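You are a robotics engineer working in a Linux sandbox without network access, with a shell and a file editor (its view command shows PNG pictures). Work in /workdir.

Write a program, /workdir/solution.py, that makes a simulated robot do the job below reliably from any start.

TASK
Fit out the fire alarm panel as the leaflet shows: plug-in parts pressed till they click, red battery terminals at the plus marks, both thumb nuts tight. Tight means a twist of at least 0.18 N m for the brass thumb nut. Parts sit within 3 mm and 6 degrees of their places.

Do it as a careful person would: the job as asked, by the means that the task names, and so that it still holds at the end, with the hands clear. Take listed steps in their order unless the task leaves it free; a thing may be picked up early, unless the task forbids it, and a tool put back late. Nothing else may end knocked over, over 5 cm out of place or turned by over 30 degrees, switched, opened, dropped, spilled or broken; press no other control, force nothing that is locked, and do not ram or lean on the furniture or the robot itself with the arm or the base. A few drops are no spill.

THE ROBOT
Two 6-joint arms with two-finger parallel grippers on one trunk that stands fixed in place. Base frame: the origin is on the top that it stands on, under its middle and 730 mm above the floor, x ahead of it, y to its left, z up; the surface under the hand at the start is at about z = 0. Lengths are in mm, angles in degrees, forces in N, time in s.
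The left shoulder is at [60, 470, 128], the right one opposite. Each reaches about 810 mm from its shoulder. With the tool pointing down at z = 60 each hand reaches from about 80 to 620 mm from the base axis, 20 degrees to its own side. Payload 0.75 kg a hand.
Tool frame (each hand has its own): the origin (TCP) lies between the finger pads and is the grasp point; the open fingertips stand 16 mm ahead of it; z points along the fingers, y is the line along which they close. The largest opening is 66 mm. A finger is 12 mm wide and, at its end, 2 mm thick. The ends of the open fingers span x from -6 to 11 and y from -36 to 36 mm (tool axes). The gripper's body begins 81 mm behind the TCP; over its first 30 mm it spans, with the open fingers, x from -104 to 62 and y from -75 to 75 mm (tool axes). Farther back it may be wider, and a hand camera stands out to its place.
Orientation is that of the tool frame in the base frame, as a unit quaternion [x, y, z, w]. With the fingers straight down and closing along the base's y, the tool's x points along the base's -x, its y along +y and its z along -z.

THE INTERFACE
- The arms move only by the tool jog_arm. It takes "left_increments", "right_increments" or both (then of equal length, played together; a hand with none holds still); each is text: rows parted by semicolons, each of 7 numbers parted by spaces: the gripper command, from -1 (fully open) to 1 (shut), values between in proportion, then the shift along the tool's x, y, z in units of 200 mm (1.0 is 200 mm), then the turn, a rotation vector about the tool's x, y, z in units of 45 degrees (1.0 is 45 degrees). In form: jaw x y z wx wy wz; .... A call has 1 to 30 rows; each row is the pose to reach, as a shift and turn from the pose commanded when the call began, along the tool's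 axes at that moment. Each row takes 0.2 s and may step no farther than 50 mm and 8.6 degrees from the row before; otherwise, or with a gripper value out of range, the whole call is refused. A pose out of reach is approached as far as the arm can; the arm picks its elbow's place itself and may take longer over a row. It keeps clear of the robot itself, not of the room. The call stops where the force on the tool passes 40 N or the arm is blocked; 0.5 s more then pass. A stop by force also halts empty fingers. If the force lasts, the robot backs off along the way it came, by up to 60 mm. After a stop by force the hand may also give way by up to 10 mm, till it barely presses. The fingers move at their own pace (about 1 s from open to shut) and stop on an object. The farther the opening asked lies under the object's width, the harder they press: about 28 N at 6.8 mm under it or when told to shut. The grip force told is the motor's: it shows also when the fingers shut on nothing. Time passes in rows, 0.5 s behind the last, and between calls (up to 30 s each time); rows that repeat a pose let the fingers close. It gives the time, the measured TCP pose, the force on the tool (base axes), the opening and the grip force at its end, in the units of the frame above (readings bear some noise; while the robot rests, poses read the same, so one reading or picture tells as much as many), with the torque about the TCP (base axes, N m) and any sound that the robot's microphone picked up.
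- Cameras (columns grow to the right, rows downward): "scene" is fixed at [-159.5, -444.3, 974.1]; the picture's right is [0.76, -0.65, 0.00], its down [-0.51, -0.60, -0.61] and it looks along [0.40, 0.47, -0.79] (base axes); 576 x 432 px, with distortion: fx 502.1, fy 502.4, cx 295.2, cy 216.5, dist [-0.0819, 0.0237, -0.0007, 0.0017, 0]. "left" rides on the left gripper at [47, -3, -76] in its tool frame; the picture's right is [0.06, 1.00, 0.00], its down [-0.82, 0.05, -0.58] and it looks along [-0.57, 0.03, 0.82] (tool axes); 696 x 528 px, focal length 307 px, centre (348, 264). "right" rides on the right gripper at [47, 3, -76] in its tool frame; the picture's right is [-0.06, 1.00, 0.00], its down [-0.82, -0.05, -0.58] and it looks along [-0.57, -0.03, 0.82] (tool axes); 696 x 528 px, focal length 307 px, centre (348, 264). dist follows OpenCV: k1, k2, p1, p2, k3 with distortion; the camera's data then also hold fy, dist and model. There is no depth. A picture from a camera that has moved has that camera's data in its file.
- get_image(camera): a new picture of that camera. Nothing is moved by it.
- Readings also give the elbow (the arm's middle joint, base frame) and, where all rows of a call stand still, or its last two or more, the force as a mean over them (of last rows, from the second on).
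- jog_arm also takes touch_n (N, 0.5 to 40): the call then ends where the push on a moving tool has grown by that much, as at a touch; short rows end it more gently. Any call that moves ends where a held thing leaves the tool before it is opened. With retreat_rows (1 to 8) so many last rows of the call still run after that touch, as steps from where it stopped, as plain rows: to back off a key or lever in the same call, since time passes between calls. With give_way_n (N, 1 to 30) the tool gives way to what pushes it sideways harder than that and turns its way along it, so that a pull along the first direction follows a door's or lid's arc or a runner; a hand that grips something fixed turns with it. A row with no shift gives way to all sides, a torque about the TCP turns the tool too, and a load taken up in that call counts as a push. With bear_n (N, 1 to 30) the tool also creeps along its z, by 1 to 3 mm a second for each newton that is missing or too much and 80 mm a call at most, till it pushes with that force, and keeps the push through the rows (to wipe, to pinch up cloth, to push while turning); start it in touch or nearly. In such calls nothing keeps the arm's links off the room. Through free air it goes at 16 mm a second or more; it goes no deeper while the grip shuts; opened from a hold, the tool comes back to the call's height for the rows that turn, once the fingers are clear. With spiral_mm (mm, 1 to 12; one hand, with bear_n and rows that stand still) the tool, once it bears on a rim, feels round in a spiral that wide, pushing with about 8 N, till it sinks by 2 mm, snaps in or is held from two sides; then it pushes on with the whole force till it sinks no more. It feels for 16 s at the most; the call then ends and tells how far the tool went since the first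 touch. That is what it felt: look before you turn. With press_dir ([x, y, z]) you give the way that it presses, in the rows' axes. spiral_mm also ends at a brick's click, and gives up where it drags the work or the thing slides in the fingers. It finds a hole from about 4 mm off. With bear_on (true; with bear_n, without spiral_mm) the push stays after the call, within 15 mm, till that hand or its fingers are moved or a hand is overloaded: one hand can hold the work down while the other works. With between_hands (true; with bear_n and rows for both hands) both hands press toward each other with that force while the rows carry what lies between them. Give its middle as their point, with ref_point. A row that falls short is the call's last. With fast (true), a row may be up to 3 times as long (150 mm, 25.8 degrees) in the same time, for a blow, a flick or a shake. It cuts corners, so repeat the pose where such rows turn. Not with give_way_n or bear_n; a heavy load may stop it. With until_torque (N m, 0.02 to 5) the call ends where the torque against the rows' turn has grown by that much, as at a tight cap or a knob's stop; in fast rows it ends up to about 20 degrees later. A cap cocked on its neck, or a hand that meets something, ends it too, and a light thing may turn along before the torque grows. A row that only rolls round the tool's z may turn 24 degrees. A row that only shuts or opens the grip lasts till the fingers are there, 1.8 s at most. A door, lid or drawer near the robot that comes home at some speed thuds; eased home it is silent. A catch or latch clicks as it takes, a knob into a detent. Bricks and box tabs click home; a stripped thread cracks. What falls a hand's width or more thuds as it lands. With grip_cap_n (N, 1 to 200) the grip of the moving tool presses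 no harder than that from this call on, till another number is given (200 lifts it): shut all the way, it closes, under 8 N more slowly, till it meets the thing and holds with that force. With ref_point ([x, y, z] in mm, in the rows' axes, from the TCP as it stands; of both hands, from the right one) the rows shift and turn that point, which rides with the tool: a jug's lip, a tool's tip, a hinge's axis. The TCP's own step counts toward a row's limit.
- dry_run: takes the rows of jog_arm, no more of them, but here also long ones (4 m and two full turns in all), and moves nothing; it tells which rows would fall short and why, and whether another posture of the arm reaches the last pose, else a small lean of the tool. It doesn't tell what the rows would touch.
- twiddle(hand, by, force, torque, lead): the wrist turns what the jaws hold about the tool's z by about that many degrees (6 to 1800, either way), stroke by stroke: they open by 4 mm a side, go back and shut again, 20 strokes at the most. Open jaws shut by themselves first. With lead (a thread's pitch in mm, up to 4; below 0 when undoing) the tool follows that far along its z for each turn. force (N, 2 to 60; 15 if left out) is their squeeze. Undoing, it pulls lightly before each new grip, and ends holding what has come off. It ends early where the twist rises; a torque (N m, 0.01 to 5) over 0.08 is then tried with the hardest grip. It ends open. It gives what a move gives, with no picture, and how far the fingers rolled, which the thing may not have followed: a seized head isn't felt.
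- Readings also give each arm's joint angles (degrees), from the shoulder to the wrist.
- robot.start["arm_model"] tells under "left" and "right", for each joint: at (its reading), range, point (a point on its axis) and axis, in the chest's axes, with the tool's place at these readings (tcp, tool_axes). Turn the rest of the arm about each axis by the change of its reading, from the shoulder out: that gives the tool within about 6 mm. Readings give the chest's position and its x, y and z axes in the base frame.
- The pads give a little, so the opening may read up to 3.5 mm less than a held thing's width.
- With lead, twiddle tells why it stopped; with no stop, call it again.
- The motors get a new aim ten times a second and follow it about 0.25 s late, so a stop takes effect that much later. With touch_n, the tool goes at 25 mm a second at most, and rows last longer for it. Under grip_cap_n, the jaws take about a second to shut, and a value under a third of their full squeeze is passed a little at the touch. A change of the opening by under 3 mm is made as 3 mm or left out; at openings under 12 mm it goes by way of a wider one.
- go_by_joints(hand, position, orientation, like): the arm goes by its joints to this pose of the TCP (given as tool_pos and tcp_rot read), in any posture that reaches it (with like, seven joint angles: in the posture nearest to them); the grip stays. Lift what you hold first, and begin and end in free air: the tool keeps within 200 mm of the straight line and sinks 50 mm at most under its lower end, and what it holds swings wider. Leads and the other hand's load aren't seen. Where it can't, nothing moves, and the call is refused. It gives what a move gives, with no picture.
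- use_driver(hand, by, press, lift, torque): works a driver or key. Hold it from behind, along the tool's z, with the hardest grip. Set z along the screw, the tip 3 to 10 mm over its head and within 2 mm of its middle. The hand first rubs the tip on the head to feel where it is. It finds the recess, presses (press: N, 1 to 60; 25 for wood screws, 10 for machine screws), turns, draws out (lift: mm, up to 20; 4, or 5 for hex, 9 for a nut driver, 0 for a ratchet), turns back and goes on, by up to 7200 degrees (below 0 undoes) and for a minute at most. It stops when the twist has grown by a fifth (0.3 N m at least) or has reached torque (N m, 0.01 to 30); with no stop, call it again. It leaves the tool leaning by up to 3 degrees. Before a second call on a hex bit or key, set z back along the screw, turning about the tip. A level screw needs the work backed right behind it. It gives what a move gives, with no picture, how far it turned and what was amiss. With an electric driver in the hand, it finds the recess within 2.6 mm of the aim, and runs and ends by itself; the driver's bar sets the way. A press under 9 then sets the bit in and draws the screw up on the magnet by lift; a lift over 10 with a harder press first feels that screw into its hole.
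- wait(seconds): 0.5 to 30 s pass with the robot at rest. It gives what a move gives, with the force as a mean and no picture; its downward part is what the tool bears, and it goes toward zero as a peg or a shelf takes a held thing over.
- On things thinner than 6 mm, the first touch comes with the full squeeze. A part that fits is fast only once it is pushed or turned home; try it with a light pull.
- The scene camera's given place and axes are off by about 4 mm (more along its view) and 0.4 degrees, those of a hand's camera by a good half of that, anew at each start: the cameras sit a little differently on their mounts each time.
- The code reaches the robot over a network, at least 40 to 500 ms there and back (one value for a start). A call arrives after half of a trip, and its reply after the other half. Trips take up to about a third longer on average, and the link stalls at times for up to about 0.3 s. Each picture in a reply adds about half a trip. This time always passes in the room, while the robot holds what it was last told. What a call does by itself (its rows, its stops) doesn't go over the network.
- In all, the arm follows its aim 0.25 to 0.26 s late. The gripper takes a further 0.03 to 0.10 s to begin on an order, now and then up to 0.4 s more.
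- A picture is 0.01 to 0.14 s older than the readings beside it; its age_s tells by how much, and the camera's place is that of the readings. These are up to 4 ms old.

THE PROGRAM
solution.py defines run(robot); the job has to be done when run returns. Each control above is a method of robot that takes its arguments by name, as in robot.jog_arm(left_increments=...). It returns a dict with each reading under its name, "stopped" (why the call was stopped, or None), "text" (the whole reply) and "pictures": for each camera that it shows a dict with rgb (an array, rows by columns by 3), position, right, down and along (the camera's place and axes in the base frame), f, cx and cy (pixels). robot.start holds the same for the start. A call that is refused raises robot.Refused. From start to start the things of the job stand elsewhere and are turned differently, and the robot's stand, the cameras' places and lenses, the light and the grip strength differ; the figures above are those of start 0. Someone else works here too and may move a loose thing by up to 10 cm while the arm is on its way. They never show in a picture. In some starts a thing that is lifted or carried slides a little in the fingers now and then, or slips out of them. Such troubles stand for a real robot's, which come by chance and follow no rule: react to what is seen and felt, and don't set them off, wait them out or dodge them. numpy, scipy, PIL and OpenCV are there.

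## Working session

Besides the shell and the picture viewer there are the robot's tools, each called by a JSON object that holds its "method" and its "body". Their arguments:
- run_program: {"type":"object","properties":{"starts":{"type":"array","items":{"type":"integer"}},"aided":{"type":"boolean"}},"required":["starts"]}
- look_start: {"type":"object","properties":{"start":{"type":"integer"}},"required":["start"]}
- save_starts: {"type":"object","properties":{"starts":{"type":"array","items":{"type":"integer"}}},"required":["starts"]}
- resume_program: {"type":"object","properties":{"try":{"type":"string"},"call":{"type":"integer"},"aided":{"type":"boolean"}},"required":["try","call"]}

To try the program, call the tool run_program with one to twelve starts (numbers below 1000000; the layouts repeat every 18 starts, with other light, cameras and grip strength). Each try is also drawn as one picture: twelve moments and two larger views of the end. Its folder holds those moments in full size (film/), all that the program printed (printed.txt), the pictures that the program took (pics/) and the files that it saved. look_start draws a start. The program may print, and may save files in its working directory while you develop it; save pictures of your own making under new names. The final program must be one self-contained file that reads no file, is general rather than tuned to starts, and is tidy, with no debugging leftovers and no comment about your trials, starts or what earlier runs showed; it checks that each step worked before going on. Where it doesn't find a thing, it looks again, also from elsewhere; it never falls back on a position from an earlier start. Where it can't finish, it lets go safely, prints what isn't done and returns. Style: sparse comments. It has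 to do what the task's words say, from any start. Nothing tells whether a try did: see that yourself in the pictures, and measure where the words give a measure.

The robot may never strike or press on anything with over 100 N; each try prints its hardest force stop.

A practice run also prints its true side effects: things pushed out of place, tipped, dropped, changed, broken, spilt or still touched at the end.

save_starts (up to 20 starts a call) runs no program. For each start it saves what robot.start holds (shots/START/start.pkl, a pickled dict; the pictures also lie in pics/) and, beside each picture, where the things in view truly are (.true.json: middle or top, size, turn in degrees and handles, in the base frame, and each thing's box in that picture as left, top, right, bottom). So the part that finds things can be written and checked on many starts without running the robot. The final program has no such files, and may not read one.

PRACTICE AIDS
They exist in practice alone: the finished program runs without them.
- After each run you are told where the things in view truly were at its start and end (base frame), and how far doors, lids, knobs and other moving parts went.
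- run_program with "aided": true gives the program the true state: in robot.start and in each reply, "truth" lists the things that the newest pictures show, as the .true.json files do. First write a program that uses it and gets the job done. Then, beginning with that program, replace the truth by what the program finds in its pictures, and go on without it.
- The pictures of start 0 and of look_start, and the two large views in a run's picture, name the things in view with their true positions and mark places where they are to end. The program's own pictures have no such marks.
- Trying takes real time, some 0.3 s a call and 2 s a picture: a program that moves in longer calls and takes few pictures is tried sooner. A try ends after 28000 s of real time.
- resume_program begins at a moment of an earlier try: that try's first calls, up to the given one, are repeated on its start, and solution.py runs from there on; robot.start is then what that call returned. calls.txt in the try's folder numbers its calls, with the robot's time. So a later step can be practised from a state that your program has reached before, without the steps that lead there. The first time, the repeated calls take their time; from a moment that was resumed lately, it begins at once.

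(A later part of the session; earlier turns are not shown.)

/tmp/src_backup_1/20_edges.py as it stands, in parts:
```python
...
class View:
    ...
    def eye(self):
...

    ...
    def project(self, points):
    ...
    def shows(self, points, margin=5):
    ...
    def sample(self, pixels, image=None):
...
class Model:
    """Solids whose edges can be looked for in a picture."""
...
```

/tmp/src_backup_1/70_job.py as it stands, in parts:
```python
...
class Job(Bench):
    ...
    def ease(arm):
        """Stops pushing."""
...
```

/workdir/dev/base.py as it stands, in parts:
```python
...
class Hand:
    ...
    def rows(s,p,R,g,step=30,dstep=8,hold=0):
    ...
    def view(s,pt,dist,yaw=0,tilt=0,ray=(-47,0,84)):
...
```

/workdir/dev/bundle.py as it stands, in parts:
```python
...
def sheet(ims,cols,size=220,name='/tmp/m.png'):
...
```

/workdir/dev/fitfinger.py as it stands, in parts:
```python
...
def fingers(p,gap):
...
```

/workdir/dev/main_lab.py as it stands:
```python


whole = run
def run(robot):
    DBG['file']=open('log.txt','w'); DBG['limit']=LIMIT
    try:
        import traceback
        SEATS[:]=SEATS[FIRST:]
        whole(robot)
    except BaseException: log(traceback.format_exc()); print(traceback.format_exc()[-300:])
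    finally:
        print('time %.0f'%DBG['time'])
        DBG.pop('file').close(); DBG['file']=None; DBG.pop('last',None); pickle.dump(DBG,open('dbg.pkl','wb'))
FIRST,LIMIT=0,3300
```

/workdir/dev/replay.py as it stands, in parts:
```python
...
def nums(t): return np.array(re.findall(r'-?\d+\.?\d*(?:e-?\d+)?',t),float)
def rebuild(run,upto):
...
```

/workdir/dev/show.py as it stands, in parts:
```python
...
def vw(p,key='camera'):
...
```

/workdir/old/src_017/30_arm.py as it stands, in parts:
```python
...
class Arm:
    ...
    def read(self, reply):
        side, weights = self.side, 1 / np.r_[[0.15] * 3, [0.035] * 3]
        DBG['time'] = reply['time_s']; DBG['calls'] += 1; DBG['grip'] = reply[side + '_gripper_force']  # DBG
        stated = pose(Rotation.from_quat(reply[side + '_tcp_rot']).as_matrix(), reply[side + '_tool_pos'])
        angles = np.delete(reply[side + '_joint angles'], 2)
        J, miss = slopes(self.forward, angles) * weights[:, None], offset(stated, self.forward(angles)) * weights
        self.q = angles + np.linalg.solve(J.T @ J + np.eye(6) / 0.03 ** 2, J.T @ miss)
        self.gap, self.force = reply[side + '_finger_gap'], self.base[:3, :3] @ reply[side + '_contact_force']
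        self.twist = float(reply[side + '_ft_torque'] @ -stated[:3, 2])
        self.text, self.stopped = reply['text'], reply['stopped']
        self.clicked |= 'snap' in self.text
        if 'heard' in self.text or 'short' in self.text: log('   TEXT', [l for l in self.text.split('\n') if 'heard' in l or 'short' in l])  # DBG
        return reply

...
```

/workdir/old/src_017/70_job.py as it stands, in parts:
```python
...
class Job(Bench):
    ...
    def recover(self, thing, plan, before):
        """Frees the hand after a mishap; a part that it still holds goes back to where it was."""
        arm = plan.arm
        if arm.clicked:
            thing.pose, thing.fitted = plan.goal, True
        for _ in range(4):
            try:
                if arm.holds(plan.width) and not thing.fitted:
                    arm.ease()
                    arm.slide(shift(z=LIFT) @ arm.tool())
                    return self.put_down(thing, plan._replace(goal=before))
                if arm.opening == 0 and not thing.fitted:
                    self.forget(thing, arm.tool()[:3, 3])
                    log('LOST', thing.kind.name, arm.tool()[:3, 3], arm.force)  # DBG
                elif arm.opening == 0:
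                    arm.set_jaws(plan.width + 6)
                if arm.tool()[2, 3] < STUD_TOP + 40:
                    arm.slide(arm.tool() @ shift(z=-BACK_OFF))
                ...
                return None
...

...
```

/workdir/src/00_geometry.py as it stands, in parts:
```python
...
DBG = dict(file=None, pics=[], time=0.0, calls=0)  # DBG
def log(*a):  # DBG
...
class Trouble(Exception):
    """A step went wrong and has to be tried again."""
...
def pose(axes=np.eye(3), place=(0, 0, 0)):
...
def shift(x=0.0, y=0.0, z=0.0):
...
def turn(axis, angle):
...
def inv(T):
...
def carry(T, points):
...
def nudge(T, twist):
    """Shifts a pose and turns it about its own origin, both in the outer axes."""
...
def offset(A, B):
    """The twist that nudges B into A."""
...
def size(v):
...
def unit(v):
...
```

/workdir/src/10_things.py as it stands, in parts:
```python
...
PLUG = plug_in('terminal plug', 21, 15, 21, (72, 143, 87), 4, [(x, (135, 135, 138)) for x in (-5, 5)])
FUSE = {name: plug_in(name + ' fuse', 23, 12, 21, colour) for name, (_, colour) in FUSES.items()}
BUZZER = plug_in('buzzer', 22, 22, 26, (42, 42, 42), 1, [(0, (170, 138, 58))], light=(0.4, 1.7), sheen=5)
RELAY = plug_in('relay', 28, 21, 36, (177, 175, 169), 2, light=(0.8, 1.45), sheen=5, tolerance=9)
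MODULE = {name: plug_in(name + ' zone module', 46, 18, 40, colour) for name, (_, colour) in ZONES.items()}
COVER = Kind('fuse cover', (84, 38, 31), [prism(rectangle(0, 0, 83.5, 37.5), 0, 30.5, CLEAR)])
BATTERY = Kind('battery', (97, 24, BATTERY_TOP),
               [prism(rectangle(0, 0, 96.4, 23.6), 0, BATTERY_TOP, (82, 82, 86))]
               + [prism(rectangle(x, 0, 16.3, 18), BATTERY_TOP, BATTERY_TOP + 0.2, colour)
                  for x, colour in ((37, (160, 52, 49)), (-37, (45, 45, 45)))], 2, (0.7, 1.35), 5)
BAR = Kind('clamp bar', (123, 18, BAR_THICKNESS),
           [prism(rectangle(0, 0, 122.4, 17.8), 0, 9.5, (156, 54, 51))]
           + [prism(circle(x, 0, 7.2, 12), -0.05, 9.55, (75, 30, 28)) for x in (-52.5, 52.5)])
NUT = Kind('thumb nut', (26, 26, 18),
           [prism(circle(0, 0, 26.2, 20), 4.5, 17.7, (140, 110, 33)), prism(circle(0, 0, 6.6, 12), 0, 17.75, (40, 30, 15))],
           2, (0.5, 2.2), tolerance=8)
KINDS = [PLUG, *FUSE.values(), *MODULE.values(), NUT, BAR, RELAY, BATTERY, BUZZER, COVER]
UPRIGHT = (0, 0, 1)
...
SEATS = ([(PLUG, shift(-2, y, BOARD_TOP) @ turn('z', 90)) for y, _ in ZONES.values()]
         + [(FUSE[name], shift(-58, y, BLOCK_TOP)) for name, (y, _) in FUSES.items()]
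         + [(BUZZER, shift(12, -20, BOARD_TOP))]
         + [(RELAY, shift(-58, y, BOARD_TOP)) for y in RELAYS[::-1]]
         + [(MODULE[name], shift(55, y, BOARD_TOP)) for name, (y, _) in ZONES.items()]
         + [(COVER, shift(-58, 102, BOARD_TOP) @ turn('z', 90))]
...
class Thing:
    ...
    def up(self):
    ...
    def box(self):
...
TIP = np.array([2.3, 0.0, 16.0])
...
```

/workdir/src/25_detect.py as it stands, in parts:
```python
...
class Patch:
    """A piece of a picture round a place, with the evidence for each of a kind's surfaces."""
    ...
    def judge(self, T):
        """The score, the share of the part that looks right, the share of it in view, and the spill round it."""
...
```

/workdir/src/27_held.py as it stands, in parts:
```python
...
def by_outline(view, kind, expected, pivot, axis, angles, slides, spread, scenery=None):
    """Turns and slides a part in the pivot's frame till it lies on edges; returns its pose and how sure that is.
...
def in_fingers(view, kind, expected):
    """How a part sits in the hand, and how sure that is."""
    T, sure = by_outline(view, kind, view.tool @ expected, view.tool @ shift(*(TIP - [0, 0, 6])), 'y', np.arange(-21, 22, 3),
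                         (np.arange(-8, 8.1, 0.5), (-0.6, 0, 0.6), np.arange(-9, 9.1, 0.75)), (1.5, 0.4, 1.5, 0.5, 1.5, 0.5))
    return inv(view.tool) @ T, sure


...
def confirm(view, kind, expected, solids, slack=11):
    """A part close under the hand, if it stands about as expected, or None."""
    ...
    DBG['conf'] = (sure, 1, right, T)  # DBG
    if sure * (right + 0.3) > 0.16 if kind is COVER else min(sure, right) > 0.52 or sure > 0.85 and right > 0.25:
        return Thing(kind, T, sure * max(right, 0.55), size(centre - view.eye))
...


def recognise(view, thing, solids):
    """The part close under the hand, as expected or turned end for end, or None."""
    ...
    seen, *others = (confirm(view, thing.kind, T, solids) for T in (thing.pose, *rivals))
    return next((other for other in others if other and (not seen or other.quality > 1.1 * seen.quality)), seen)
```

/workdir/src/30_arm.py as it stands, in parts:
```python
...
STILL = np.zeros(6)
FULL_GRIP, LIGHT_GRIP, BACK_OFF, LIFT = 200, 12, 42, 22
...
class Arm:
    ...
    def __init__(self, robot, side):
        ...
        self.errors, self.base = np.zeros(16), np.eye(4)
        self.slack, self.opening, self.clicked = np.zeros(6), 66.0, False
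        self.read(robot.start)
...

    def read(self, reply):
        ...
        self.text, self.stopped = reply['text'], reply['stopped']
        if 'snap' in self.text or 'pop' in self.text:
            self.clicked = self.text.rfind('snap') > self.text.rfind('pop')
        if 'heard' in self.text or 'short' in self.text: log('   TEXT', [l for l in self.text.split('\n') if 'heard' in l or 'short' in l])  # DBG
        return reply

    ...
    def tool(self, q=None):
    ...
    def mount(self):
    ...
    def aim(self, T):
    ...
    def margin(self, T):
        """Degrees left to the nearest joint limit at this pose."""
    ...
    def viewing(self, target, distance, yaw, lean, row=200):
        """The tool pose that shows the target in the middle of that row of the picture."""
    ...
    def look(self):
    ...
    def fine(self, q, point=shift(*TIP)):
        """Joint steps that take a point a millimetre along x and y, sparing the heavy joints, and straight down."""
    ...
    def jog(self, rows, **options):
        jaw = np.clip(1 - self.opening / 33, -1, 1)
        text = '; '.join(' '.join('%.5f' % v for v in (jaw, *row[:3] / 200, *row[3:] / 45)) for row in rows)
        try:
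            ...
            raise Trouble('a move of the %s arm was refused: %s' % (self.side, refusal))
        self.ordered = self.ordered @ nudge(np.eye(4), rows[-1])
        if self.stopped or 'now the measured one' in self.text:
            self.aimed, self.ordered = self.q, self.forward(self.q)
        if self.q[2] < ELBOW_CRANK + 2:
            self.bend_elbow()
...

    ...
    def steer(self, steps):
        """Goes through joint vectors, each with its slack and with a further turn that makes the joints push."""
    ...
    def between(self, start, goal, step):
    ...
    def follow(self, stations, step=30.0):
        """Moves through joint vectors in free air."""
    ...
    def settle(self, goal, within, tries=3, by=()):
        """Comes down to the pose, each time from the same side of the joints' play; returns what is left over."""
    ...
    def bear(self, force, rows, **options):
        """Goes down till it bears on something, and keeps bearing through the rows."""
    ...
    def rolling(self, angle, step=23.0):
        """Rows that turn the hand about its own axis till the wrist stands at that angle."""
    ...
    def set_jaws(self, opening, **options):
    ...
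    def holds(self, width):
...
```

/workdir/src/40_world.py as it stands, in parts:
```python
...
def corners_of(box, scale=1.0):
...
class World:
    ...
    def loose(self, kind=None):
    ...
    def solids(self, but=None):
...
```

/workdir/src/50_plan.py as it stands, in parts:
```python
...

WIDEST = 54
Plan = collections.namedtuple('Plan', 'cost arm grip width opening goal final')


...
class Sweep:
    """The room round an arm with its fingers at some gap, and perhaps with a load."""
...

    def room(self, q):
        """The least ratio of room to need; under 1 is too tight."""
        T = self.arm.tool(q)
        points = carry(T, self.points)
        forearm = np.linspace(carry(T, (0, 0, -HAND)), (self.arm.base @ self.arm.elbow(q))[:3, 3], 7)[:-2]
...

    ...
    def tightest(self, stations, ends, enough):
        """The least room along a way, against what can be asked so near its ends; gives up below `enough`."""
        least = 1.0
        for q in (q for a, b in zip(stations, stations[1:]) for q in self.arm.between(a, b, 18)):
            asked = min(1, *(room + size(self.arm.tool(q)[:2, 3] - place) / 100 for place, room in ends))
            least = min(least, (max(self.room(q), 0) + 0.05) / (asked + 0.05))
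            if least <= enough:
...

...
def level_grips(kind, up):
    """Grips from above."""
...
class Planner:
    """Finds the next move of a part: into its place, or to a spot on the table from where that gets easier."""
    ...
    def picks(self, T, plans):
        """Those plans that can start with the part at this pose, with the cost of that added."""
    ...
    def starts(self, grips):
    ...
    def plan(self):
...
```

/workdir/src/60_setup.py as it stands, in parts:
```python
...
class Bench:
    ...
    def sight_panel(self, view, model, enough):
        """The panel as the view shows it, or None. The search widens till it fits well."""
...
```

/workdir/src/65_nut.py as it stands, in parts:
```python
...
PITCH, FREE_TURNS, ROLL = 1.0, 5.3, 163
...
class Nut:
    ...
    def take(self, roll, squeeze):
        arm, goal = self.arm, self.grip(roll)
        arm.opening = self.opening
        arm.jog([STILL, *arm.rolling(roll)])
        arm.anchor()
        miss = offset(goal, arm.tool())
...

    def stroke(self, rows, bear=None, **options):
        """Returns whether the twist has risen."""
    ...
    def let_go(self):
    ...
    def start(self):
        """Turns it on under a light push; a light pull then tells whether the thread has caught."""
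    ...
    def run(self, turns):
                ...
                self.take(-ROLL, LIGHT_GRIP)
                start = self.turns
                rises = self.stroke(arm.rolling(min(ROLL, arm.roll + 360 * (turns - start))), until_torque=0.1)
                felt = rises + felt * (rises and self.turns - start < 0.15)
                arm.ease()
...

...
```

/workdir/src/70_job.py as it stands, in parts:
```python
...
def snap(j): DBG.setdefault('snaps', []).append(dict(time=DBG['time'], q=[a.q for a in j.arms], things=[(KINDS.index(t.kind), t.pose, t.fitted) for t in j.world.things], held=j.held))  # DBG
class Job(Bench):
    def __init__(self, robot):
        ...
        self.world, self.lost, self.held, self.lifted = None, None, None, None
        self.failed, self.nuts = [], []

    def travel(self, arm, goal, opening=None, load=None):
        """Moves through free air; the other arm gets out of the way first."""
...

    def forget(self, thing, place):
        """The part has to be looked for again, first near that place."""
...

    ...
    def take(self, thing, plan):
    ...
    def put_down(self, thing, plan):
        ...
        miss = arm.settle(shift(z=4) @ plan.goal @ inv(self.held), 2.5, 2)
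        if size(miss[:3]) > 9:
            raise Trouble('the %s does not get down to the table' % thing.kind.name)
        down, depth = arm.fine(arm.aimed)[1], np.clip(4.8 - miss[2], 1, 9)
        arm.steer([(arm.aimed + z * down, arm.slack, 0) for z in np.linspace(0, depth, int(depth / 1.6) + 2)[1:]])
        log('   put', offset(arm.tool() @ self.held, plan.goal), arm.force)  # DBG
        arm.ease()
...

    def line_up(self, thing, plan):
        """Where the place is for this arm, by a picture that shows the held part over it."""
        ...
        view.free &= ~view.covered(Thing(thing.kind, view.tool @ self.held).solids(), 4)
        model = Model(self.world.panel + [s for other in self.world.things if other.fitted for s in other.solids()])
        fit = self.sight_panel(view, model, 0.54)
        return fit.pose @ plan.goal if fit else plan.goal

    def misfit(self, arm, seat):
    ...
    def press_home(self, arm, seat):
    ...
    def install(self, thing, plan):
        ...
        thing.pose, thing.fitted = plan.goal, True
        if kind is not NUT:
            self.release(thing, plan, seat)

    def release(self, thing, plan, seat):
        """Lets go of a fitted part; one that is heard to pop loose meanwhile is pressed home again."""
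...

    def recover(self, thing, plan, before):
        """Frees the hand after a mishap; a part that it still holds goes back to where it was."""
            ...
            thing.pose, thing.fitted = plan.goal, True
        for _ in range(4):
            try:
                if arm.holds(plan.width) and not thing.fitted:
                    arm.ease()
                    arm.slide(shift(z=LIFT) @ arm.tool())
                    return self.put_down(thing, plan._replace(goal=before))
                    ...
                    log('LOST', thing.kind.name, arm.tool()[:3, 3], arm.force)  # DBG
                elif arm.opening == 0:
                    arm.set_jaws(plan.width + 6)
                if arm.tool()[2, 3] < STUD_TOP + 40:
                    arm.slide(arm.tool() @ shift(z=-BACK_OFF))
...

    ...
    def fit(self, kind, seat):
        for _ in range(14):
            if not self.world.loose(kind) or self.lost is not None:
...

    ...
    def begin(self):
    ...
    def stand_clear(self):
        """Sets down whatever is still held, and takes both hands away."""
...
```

View /tmp/m.png

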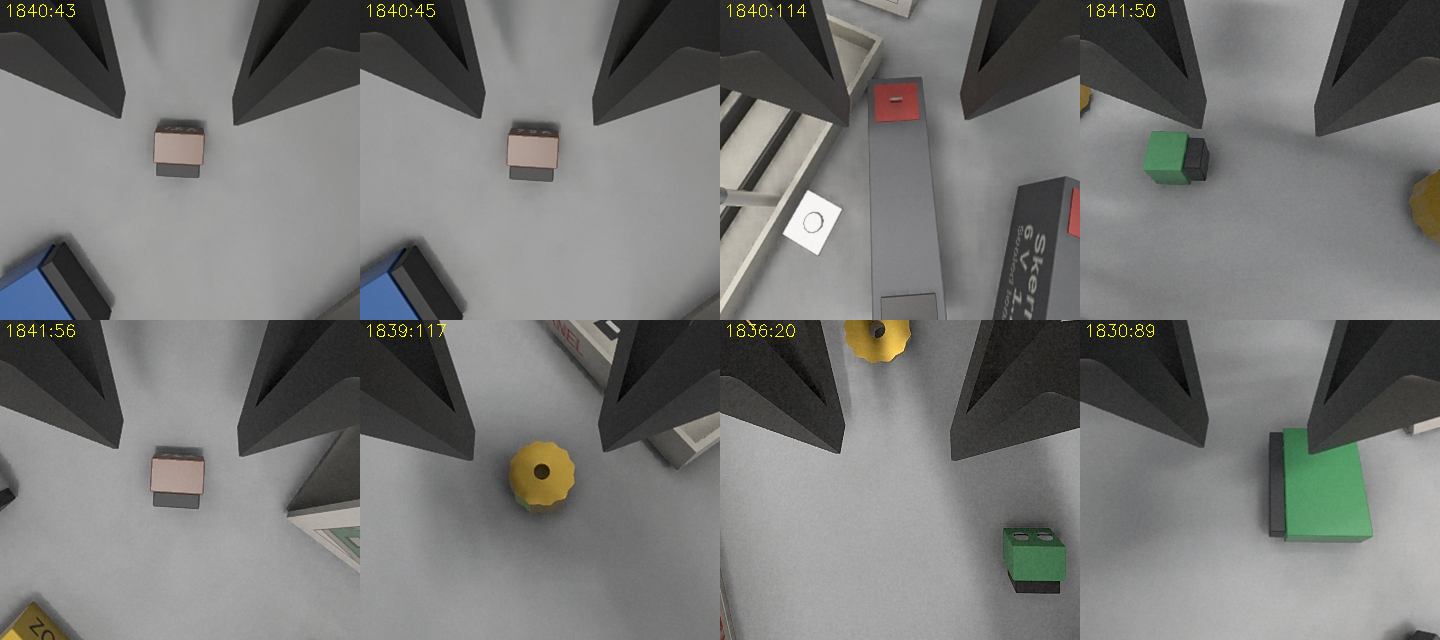

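```bash
cd /workdir
python3 - <<'E'
def sub(f,a,b):
    t=open(f).read(); assert t.count(a)==1,(f,a,t.count(a)); open(f,'w').write(t.replace(a,b))
P='src/50_plan.py'; J='src/70_job.py'; N='src/65_nut.py'
sub(P,"WIDEST = 54\n","WIDEST = 54\nDIP = 18  # how far the soft arm may swing below its way at speed\n")
sub(P,'''    def room(self, q):
        """The least ratio of room to need; under 1 is too tight."""
        T = self.arm.tool(q)
''','''    def room(self, q, dip=0):
        """The least ratio of room to need; under 1 is too tight."""
        T = shift(z=-dip) @ self.arm.tool(q)
''')
sub(P,'''        least = 1.0
        for q in (q for a, b in zip(stations, stations[1:]) for q in self.arm.between(a, b, 18)):
''','''        least, legs = 1.0, zip(stations, stations[1:], [0] + [DIP] * (len(stations) - 3) + [0])
        for q, dip in ((q, dip) for a, b, dip in legs for q in self.arm.between(a, b, 18)):
''')
sub(P,"(max(self.room(q), 0) + 0.05)","(max(self.room(q, dip), 0) + 0.05)")
sub(N,'''        arm.opening = self.opening
        arm.jog([STILL, *arm.rolling(roll)])
''','''        if size(offset(goal, arm.tool())[:2]) > 3.5 and arm.opening == 0:
            self.let_go()
        arm.opening = self.opening
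        arm.jog([STILL, *arm.rolling(roll)])
''')
sub(N,'''                start = self.turns
                rises = self.stroke(arm.rolling(min(ROLL, arm.roll + 360 * (turns - start))), until_torque=0.1)
''','''                start, step = self.turns, 23 if self.turns < FREE_TURNS - 0.1 else 11.5
                rises = self.stroke(arm.rolling(min(ROLL, arm.roll + 360 * (turns - start)), step), until_torque=0.1)
''')
sub(J,'''        if size(miss[:3]) > 9:
            raise Trouble('the %s does not get down to the table' % thing.kind.name)
        down, depth = arm.fine(arm.aimed)[1], np.clip(4.8 - miss[2], 1, 9)
        arm.steer([(arm.aimed + z * down, arm.slack, 0) for z in np.linspace(0, depth, int(depth / 1.6) + 2)[1:]])
''','''        if arm.force[2] < 7:
            if size(miss[:3]) > 9:
                raise Trouble('the %s does not get down to the table' % thing.kind.name)
            down, depth = arm.fine(arm.aimed)[1], np.clip(4.8 - miss[2], 1, 9)
            arm.steer([(arm.aimed + z * down, arm.slack, 0) for z in np.linspace(0, depth, int(depth / 1.6) + 2)[1:]])
''')
sub(J,'''        for _ in range(4):
            try:
                if arm.holds(plan.width) and not thing.fitted:
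                    arm.ease()
''','''        for attempt in range(5):
            try:
                if arm.holds(plan.width) and not thing.fitted and attempt > 1:
                    arm.bear(3, [STILL] * 25)
                elif arm.holds(plan.width) and not thing.fitted:
                    arm.ease()
''')
sub(J,'''                elif arm.opening == 0:
                    arm.set_jaws(plan.width + 6)
''','''                if arm.opening == 0 and (thing.fitted or arm.holds(plan.width)):
                    arm.set_jaws(plan.width + 8)
''')
sub(J,"for _ in range(14):","for _ in range(20):")
sub('src/27_held.py','''    T, sure = by_outline(view, kind, view.tool @ expected, view.tool @ shift(*(TIP - [0, 0, 6])), 'y', np.arange(-21, 22, 3),
                         (np.arange(-8, 8.1, 0.5), (-0.6, 0, 0.6), np.arange(-9, 9.1, 0.75)), (1.5, 0.4, 1.5, 0.5, 1.5, 0.5))
    return inv(view.tool) @ T, sure
''','''    found, slides = [], (np.arange(-8, 8.1, 0.5), (-0.6, 0, 0.6), np.arange(-9, 9.1, 0.75))
    for sunk in (0, 13):
        found.append(by_outline(view, kind, shift(z=-sunk) @ view.tool @ expected, view.tool @ shift(*(TIP - [0, 0, 6])), 'y',
                                np.arange(-21, 22, 3), slides, (1.5, 0.4, 1.5, 0.5, 1.5, 0.5)))
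        if found[0][1] > 0.45:
            break
    T, sure = max(found, key=lambda item: item[1])
    return inv(view.tool) @ T, sure
''')
E
dev/build.sh dev/main_lab.py; export OMP_NUM_THREADS=1 OPENBLAS_NUM_THREADS=1
cat > dev/t_hover3.py <<'E'
# both hypotheses at every hover of some runs -> /tmp/hov_X.pkl
import sys; sys.path.insert(0,'/workdir/dev')
from replay import *
out=[]
for r in sorted(glob.glob('/workdir/runs/%s'%sys.argv[1])):
    run=os.path.basename(r); j,w,D=rebuild(run,0); L=open(r+'/log.txt').read().split('\n'); n=-1
    for l in L:
        if ' PLAN ' in l: t=int(l.split('/')[0]); name=' '.join(l.split(' cost')[0].split()[2:-1]); c=nums(l.split('[')[1].split(']')[0])
        if ' hover ' in l:
            i=int(l.split()[2]); sn=[s for s in D['snaps'] if s['time']<=t+0.6][-1]; w.things=[]
            for k,T,f in sn['things']: th=Thing(KINDS[k],T); th.fitted=f; w.things.append(th)
            th=min((x for x in w.things if x.kind.name==name),key=lambda x:size(x.centre-c))
            if not (th.kind in (BATTERY,NUT) or 'None' in l or float(l.split()[3])<0.55): continue
            v=vw(D['pics'][i]); so=w.solids(th); ab=shift(*th.centre)
            rv=ab@turn('z',180)@inv(ab)@th.pose if th.up[2]==0 or th.kind is BATTERY else th.pose@shift(z=th.kind.extent[2])@turn('x',180)
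            row=[]
            for T in (th.pose,rv):
                confirm(v,th.kind,T,so); sure,_,right,F=DBG['conf']; p=Patch(v,th.kind,carry(F,th.kind.centre),1,so,shade=0.5)
                cc=shift(*carry(F,th.kind.centre)); row+=[sure,right,p.judge(F)[0]-p.judge(cc@turn('z',180)@inv(cc)@F)[0] if th.kind is BATTERY else 0]
            print(run[-4:],i,name,th.up,l.split()[3],' '.join('%.2f'%x for x in row),flush=True)
E
(python3 dev/t_hover3.py '017*' > /tmp/h17.txt &  python3 dev/t_hover3.py '018*' > /tmp/h18.txt; wait); cat /tmp/h17.txt /tmp/h18.txt > /tmp/h.txt; grep battery /tmp/h.txt | awk '$NF>-25 || $(NF-3)<25 || /None/' ; echo; grep nut /tmp/h.txt | awk '$(NF-2)>0.85*$(NF-5)'; echo; grep -v "battery\|nut" /tmp/h.txt | grep None | awk '$(NF-5)>0.4'; grep -c battery /tmp/h.txt; grep -c nut /tmp/h.txt
```

```text
1822 86 battery (0, 0, 1) None 0.82 0.49 59.58 0.82 0.34 -59.10
1832 104 battery (0, 1, 0) 0.61 0.71 0.86 0.18 0.71 0.86 0.18
1832 106 battery (0, 1, 0) 0.60 0.73 0.82 1.08 0.73 0.82 1.08
1832 108 battery (1, 0, 0) 0.72 0.65 0.94 20.16 0.80 0.90 -14.17
1832 109 battery (1, 0, 0) 0.92 0.55 0.94 -15.13 0.94 0.99 14.74
1832 110 battery (1, 0, 0) 0.78 0.75 0.93 35.11 0.86 0.90 34.49
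1832 111 battery (1, 0, 0) 0.92 0.62 0.95 -19.44 0.93 0.98 18.44
1832 112 battery (1, 0, 0) 0.83 0.84 0.98 23.80 0.49 0.93 -27.39
1832 114 battery (1, 0, 0) 0.80 0.64 0.94 22.44 0.88 0.91 23.37
1832 115 battery (1, 0, 0) 0.84 0.50 0.93 -29.10 0.86 0.98 28.17
1832 116 battery (1, 0, 0) 0.82 0.58 0.94 21.02 0.90 0.91 -8.70
1832 117 battery (1, 0, 0) 0.71 0.80 0.88 -17.81 0.62 0.91 53.90
1840 114 battery (0, 0, 1) None 0.74 0.50 70.25 0.74 0.33 -68.73

1819 101 thumb nut (0, 0, 1) 0.79 0.83 0.95 0.00 0.75 0.91 0.00
1820 99 thumb nut (0, 0, 1) 0.69 0.73 0.95 0.00 0.65 0.92 0.00
1820 102 thumb nut (0, 0, 1) 0.76 0.80 0.94 0.00 0.69 0.92 0.00
1821 131 thumb nut (0, 0, 1) 0.81 0.86 0.94 0.00 0.74 0.92 0.00
1822 107 thumb nut (0, 0, 1) 0.79 0.82 0.96 0.00 0.70 0.93 0.00
1822 110 thumb nut (0, 0, -1) 0.80 0.72 0.91 0.00 0.84 0.95 0.00
1823 103 thumb nut (0, 0, 1) 0.74 0.79 0.94 0.00 0.75 0.91 0.00
1824 113 thumb nut (0, 0, 1) 0.73 0.76 0.96 0.00 0.73 0.93 0.00
1824 115 thumb nut (0, 0, 1) 0.82 0.87 0.94 0.00 0.79 0.90 0.00
1824 117 thumb nut (0, 0, 1) 0.79 0.84 0.94 0.00 0.79 0.92 0.00
1824 120 thumb nut (0, 0, 1) 0.81 0.86 0.94 0.00 0.78 0.91 0.00
1825 101 thumb nut (0, 0, 1) 0.77 0.79 0.97 0.00 0.75 0.94 0.00
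1828 104 thumb nut (0, 0, 1) 0.77 0.81 0.95 0.00 0.70 0.92 0.00
1829 89 thumb nut (0, 0, 1) 0.78 0.83 0.94 0.00 0.73 0.91 0.00
1829 92 thumb nut (0, 0, 1) 0.84 0.90 0.94 0.00 0.78 0.91 0.00
1830 126 thumb nut (0, 0, 1) 0.78 0.85 0.92 0.00 0.73 0.90 0.00
1830 130 thumb nut (0, 0, 1) 0.84 0.90 0.93 0.00 0.77 0.90 0.00
1831 120 thumb nut (0, 0, 1) 0.69 0.72 0.96 0.00 0.68 0.93 0.00
1833 111 thumb nut (0, 0, 1) 0.76 0.82 0.93 0.00 0.72 0.91 0.00
1833 115 thumb nut (0, 0, 1) 0.78 0.83 0.94 0.00 0.79 0.91 0.00
1834 113 thumb nut (0, 0, 1) 0.76 0.80 0.94 0.00 0.72 0.91 0.00
1835 110 thumb nut (0, 0, 1) 0.83 0.87 0.95 0.00 0.74 0.93 0.00
1835 114 thumb nut (0, 0, 1) 0.82 0.87 0.94 0.00 0.78 0.92 0.00
1836 107 thumb nut (0, 0, 1) 0.85 0.91 0.94 0.00 0.79 0.92 0.00
1837 129 thumb nut (0, 0, 1) 0.80 0.84 0.95 0.00 0.72 0.93 0.00
1837 133 thumb nut (0, 0, 1) 0.74 0.79 0.94 0.00 0.68 0.91 0.00
1838 106 thumb nut (0, 0, 1) 0.84 0.88 0.96 0.00 0.79 0.92 0.00
1839 113 thumb nut (0, 0, 1) 0.76 0.79 0.96 0.00 0.71 0.93 0.00
1839 117 thumb nut (0, 0, -1) 0.71 0.64 0.93 0.00 0.74 0.95 0.00
1839 118 thumb nut (0, 0, 1) 0.84 0.87 0.96 0.00 0.77 0.93 0.00
1840 143 thumb nut (0, 0, 1) 0.84 0.89 0.94 0.00 0.76 0.91 0.00
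1841 137 thumb nut (0, 0, 1) 0.82 0.89 0.93 0.00 0.78 0.91 0.00
1841 141 thumb nut (0, 0, 1) 0.72 0.76 0.95 0.00 0.68 0.92 0.00

1840 43 brown fuse (0, 1, 0) None 0.67 0.42 0.00 0.48 0.32 0.00
1840 45 brown fuse (0, 1, 0) None 0.70 0.39 0.00 0.38 0.29 0.00
1841 56 brown fuse (0, 1, 0) None 0.71 0.41 0.00 0.57 0.30 0.00
60
48
```

```bash
cd /workdir; export OMP_NUM_THREADS=1 OPENBLAS_NUM_THREADS=1; cat > /tmp/t2.py <<'E'
import sys; sys.path.insert(0,'/workdir/dev')
from replay import *
# both long sides of a standing battery, rectified (own x to the right, z up)
ims=[]
for run in ('018_start1830','018_start1838','018_start1841'):
    j,w,D=rebuild(run,200); bats=w.loose(BATTERY)
    for side in (1,-1):
        best=None
        for b in bats:
            for p in D['pics'][:19]:
                v=vw(p,'final'); c=carry(b.pose,[0,side*11.8,26]); n=b.pose[:3,1]*side; d=v.eye-c
                sc=unit(d)@n/size(d)*v.shows(corners_of(b.box())).all()
                if best is None or sc>best[0]: best=(sc,b,v)
        _,b,v=best; g=np.stack(np.meshgrid(np.arange(-55,55,.25),[side*11.8],np.arange(62,-3,-.25),indexing='ij'),-1)[:,0].transpose(1,0,2)
        im=np.clip(v.sample(v.project(carry(b.pose,g)))[...,::-1]*1.6,0,255).astype(np.uint8).copy()
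        for x in range(-50,51,10): cv2.line(im,(int((x+55)*4),0),(int((x+55)*4),6),(0,255,255))
        for z in range(0,61,10): cv2.line(im,(433,int((62-z)*4)),(440,int((62-z)*4)),(0,255,255))
        ims.append(im)
cv2.imwrite('/tmp/m.png',np.vstack([np.hstack(ims[0::2]),np.hstack(ims[1::2])]))
E
python3 /tmp/t2.py
```

```text
Traceback (most recent call last):
  File "/tmp/t2.py", line 14, in <module>
    _,b,v=best; g=np.stack(np.meshgrid(np.arange(-55,55,.25),[side*11.8],np.arange(62,-3,-.25),indexing='ij'),-1)[:,0].transpose(1,0,2)
    ^^^^^
TypeError: cannot unpack non-iterable NoneType object
```

View /tmp/m.png

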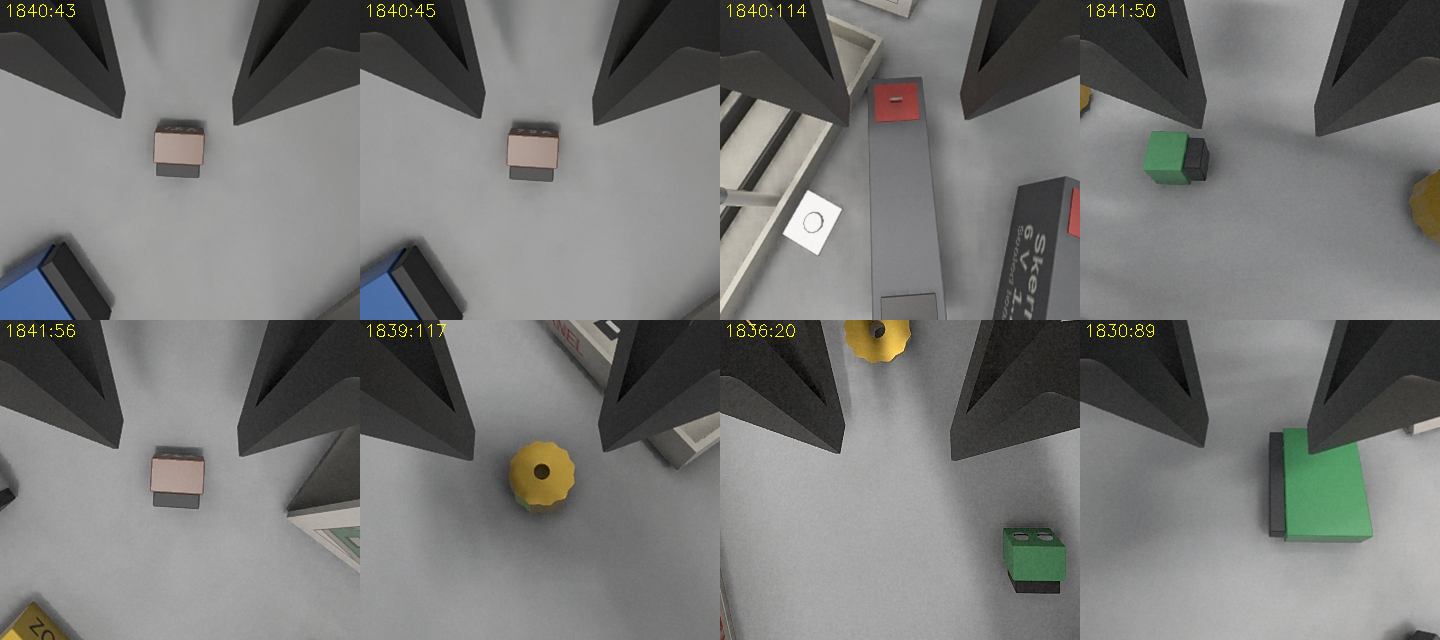

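```bash
cd /workdir; export OMP_NUM_THREADS=1 OPENBLAS_NUM_THREADS=1; sed -i 's/rebuild(run,200)/rebuild(run,420)/' /tmp/t2.py; python3 /tmp/t2.py && echo ok
```

```text
ok
```

View /tmp/m.png

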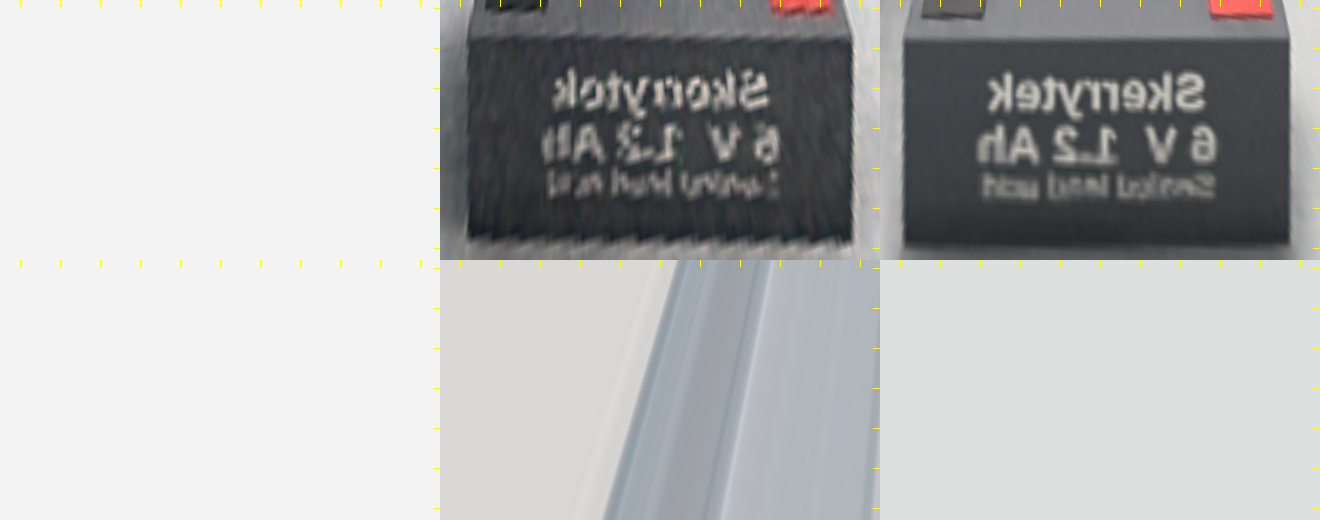

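```bash
cd /workdir; python3 - <<'E'
def sub(f,a,b):
    t=open(f).read(); assert t.count(a)==1,(f,a,t.count(a)); open(f,'w').write(t.replace(a,b))
H='src/27_held.py'; J='src/70_job.py'; A='src/30_arm.py'
sub(H,"min(sure, right) > 0.52 or sure > 0.85 and right > 0.25:","min(sure, right) > 0.52 or sure > 0.64 and right > 0.28:")
sub(H,"def recognise(view",'''def by_red_mark(view, T):
    """Of the poses that give a battery this outline, the one whose red terminal mark lies on red."""
    red = view.soft[..., 0] - view.soft[..., 1:].max(2) > 0.2 * view.soft[..., 0] + 5
    red = cv2.dilate(red.astype(np.float32), np.ones((9, 9), np.uint8))
    mark, about = BATTERY.solids[1].high, shift(*BATTERY.centre)

    def score(P):
        points = carry(P, mark.mean(0) + 0.6 * (mark - mark.mean(0)))
        shown = view.shows(points) & (unit(view.eye - points) @ P[:3, 2] > 0.1)
        return (view.sample(view.project(points), red)[:, 0] - 0.3) @ shown

    return max([T] + [T @ about @ turn(axis, 180) @ inv(about) for axis in 'zxy'], key=score)


def recognise(view''')
sub(H,'''    return next((other for other in others if other and (not seen or other.quality > 1.1 * seen.quality)), seen)
''','''    seen = next((other for other in others if other and (not seen or other.quality > 1.1 * seen.quality)), seen)
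    if seen and thing.kind is BATTERY:
        nearest = min((seen.pose, shift(*seen.centre) @ turn('z', 180) @ shift(*-seen.centre) @ seen.pose),
                      key=lambda T: size(offset(T, thing.pose)[3:]))
        seen.pose = by_red_mark(view, nearest)
    return seen
''')
# pops
sub(A,"""        if 'snap' in self.text or 'pop' in self.text:
            self.clicked = self.text.rfind('snap') > self.text.rfind('pop')
""","        self.clicked |= 'snap' in self.text\n")
sub(A,"self.slack, self.opening, self.clicked = np.zeros(6), 66.0, False","self.slack, self.opening, self.clicked, self.pops = np.zeros(6), 66.0, False, []")
sub(A,"        jaw = np.clip(1 - self.opening / 33, -1, 1)\n","        jaw, start = np.clip(1 - self.opening / 33, -1, 1), self.q\n")
sub(A,"        self.ordered = self.ordered @ nudge(np.eye(4), rows[-1])\n","""        self.ordered = self.ordered @ nudge(np.eye(4), rows[-1])
        if 'pop' in self.text:
            self.pops += [carry(self.tool(q), TIP) for q in (start, self.q)]
""")
t=open(J).read()
a=t.index('    def release(self'); b=t.index('    def recover(self')
t=t[:a]+'''    def opening_at(self, thing, plan):
        """How far the fingers can open beside a part in its place."""
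        space, q = self.world.space(plan.arm, thing), plan.arm.aim(shift(z=1) @ plan.goal @ plan.grip)
        return next((gap for gap in (plan.width + 14, plan.width + 10) if Sweep(plan.arm, space, gap).room(q) > 1),
                    plan.width + (6 if thing.kind.foot else 9))

    def mend(self):
        """A pop tells of a latch that has come undone: the parts near by are pressed again, or looked for if gone."""
        places = np.array(self.left.pops + self.right.pops).reshape(-1, 3)
        self.left.pops, self.right.pops = [], []
        near = [(np.linalg.norm(places - thing.centre, axis=1).min(initial=1e3), thing) for thing in self.latched]
        for distance, thing in sorted(near, key=lambda item: item[0])[:4]:
            plan = self.latched[thing]
            arm, opening = plan.arm, self.opening_at(thing, plan)
            if distance > 110:
                return
            self.travel(arm, plan.goal @ plan.grip @ shift(z=-BACK_OFF), opening)
            view = arm.look()
            seat = self.correction(view) @ plan.goal
            seen = confirm(view, thing.kind, seat, self.world.solids(thing), 3)
            log('MEND', thing.kind.name, distance, view.index, DBG['conf'][:3])  # DBG
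            if not seen:
                del self.latched[thing]
                return self.forget(thing, thing.centre)
            goal, arm.clicked = shift(z=1) @ seat @ plan.grip, False
            arm.settle(goal, 1.5, 2, by=[goal @ shift(z=-16)])
            arm.set_jaws(0, grip_cap_n=FULL_GRIP)
            self.held = inv(arm.tool()) @ seat
            self.press_home(arm, seat)
            arm.ease()
            arm.let_go(opening)
            if arm.clicked:
                return

'''+t[b:]
open(J,'w').write(t)
sub(J,"""        if kind is not NUT:
            self.release(thing, plan, seat)
""","""        if arm.clicked:
            self.latched[thing] = plan
        if kind is not NUT:
            arm.ease()
            arm.let_go(self.opening_at(thing, plan))
""")
sub(J,"self.failed, self.nuts = [], []","self.failed, self.nuts, self.latched = [], [], {}")
sub(J,'''        model = Model(self.world.panel + [s for other in self.world.things if other.fitted for s in other.solids()])
        fit = self.sight_panel(view, model, 0.54)
        return fit.pose @ plan.goal if fit else plan.goal
''','''        return self.correction(view) @ plan.goal
''')
sub(J,"    def line_up(self",'''    def correction(self, view):
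        """Where the panel seems to stand in this view."""
        model = Model(self.world.panel + [s for thing in self.world.things if thing.fitted for s in thing.solids()])
        fit = self.sight_panel(view, model, 0.54)
        return fit.pose if fit else np.eye(4)

    def line_up(self''')
sub(J,"    def forget(self",'''    def views_round(self, place):
        """Close pictures of a place from three sides."""
        stands, views = {}, []
        for arm in self.arms:
            sweep = Sweep(arm, self.world.space(arm), 66, extra=10)
            poses = [arm.viewing(place, 185, yaw, lean, 170) for yaw in range(0, 360, 30) for lean in (-15, 0)]
            stands[arm] = [T for T in poses if arm.margin(T) > 3 and sweep.room(arm.aim(T)) > 1.3]
        arm = max(self.arms, key=lambda arm: len(stands[arm]) - size(arm.tool()[:3, 3] - place) / 100)
        for _ in range(min(3, len(stands[arm]))):
            self.travel(arm, max(stands[arm], key=lambda T: -size(arm.aim(T) - arm.q) / 8 + min(
                (size((T @ arm.mount())[:3, 3] - view.eye) for view in views), default=0)), 66)
            views.append(arm.look())
            views[-1].camera = inv(self.correction(views[-1])) @ views[-1].camera
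            DBG['pics'][-1]['final'] = views[-1].camera  # DBG
        return views

    def forget(self''')
E
cat > dev/main_drop.py <<'E'


def toss(job, thing, plan, dice):
    """Carries the held part over the tray and lets it fall on the way."""
    arm = plan.arm
    for _ in range(60):
        way = unit(np.r_[dice.normal(size=2), 0]); big = thing.kind.extent[0] > 80
        spot = np.array([dice.uniform(-100, 40), dice.uniform(-150, 150) if dice.random() < .4 else dice.uniform(0, 165) * (1 if arm is job.left else -1), 0])
        T = arm.tool(); T[:2, 3] = spot[:2]; T[2, 3] = dice.uniform(75, 100) + 45 * big + 40 * (spot[1] < -20)
        T = nudge(T, np.r_[0, 0, 0, 0, 0, dice.uniform(-60, 60)]); E = shift(*way * 50) @ T
        thing.pose = arm.tool() @ job.held
        sweep = Sweep(arm, job.world.space(arm, thing), plan.width + 16, Thing(thing.kind, job.held).box(), 8)
        if all(arm.margin(P) > 3 and sweep.room(arm.aim(P), 8) > 1 for P in (T, E)): break
    job.travel(arm, T, load=thing)
    arm.opening = plan.width + 16
    arm.follow([arm.aim(E)])
    job.forget(thing, arm.tool()[:3, 3])
    log('TOSSED', thing.kind.name, spot)
    return spot + [0, 0, 15]


def run(robot):
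    import traceback
    DBG['file']=open('log.txt','w'); DBG['limit']=1500; DBG['drops']=[]
    try:
        job = Job(robot); job.begin()
        dice = np.random.default_rng(int(abs(robot.start['left_tool_pos'][0] * 1000 + robot.start['right_tool_pos'][1] * 10)))
        pool = [PLUG, PLUG, *FUSE.values(), BUZZER, BUZZER, RELAY, RELAY, *MODULE.values(), MODULE['green'], NUT, NUT, BATTERY, BAR, COVER]
        kinds = list(dict.fromkeys(pool[i] for i in dice.permutation(len(pool))))[:6]
        for kind in sorted(kinds, key=lambda k: k.extent[0]):
            for _ in range(2):
                try:
                    thing = job.world.loose(kind)[0]; p = Planner(job.world, thing, dict(SEATS)[kind])
                    plan = min(p.picks(thing.pose, p.starts(list(level_grips(kind, thing.up)))), key=lambda plan: plan.cost)
                    job.take(thing, plan)
                    place = toss(job, thing, plan, dice)
                    views = job.views_round(place); snap(job)
                    DBG['drops'].append((KINDS.index(kind), place, [v.index for v in views], DBG['time']))
                    break
                except (Trouble, ValueError, IndexError) as trouble: log('TROUBLE', trouble)
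        job.stand_clear()
    except BaseException: log(traceback.format_exc()); print(traceback.format_exc()[-300:])
    finally:
        print('time %.0f'%DBG['time'])
        DBG.pop('file').close(); DBG['file']=None; DBG.pop('last',None); pickle.dump(DBG,open('dbg.pkl','wb'))
E
export OMP_NUM_THREADS=1 OPENBLAS_NUM_THREADS=1; dev/build.sh dev/main_lab.py
cat > /tmp/t3.py <<'E'
import sys; sys.path.insert(0,'/workdir/dev')
from replay import *
n=0
for r in sorted(glob.glob('/workdir/runs/01[78]*')):
    run=os.path.basename(r); j,w,D=rebuild(run,0); L=open(r+'/log.txt').read().split('\n')
    for l in L:
        if ' PLAN ' in l: t=int(l.split('/')[0]); name=' '.join(l.split(' cost')[0].split()[2:-1]); c=nums(l.split('[')[1].split(']')[0])
        if ' hover ' in l and name=='battery':
            i=int(l.split()[2]); sn=[s for s in D['snaps'] if s['time']<=t+0.6][-1]
            th=min((Thing(KINDS[k],T) for k,T,f in sn['things'] if KINDS[k] is BATTERY),key=lambda x:size(x.centre-c))
            v=vw(D['pics'][i]); P=by_red_mark(v,th.pose); n+=1
            if size(offset(P,th.pose))>1 or th.up!=UPRIGHT: print(run[-4:],i,th.up,'->',Thing(BATTERY,P).up,'turned' if size(offset(P,th.pose))>1 else 'kept', 'terminals flipped' if P[:3,2]@th.pose[:3,2]<0 else '')
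print(n)
E
python3 /tmp/t3.py
```

```text
1832 104 (0, 1, 0) -> (0, 1, 0) kept 
1832 106 (0, 1, 0) -> (0, 1, 0) kept 
1832 108 (1, 0, 0) -> (1, 0, 0) kept 
1832 109 (1, 0, 0) -> (1, 0, 0) turned terminals flipped
1832 110 (1, 0, 0) -> (1, 0, 0) kept 
1832 111 (1, 0, 0) -> (1, 0, 0) turned terminals flipped
1832 112 (1, 0, 0) -> (1, 0, 0) kept 
1832 114 (1, 0, 0) -> (1, 0, 0) kept 
1832 115 (1, 0, 0) -> (1, 0, 0) turned terminals flipped
1832 116 (1, 0, 0) -> (1, 0, 0) kept 
1832 117 (1, 0, 0) -> (1, 0, 0) turned terminals flipped
60
```

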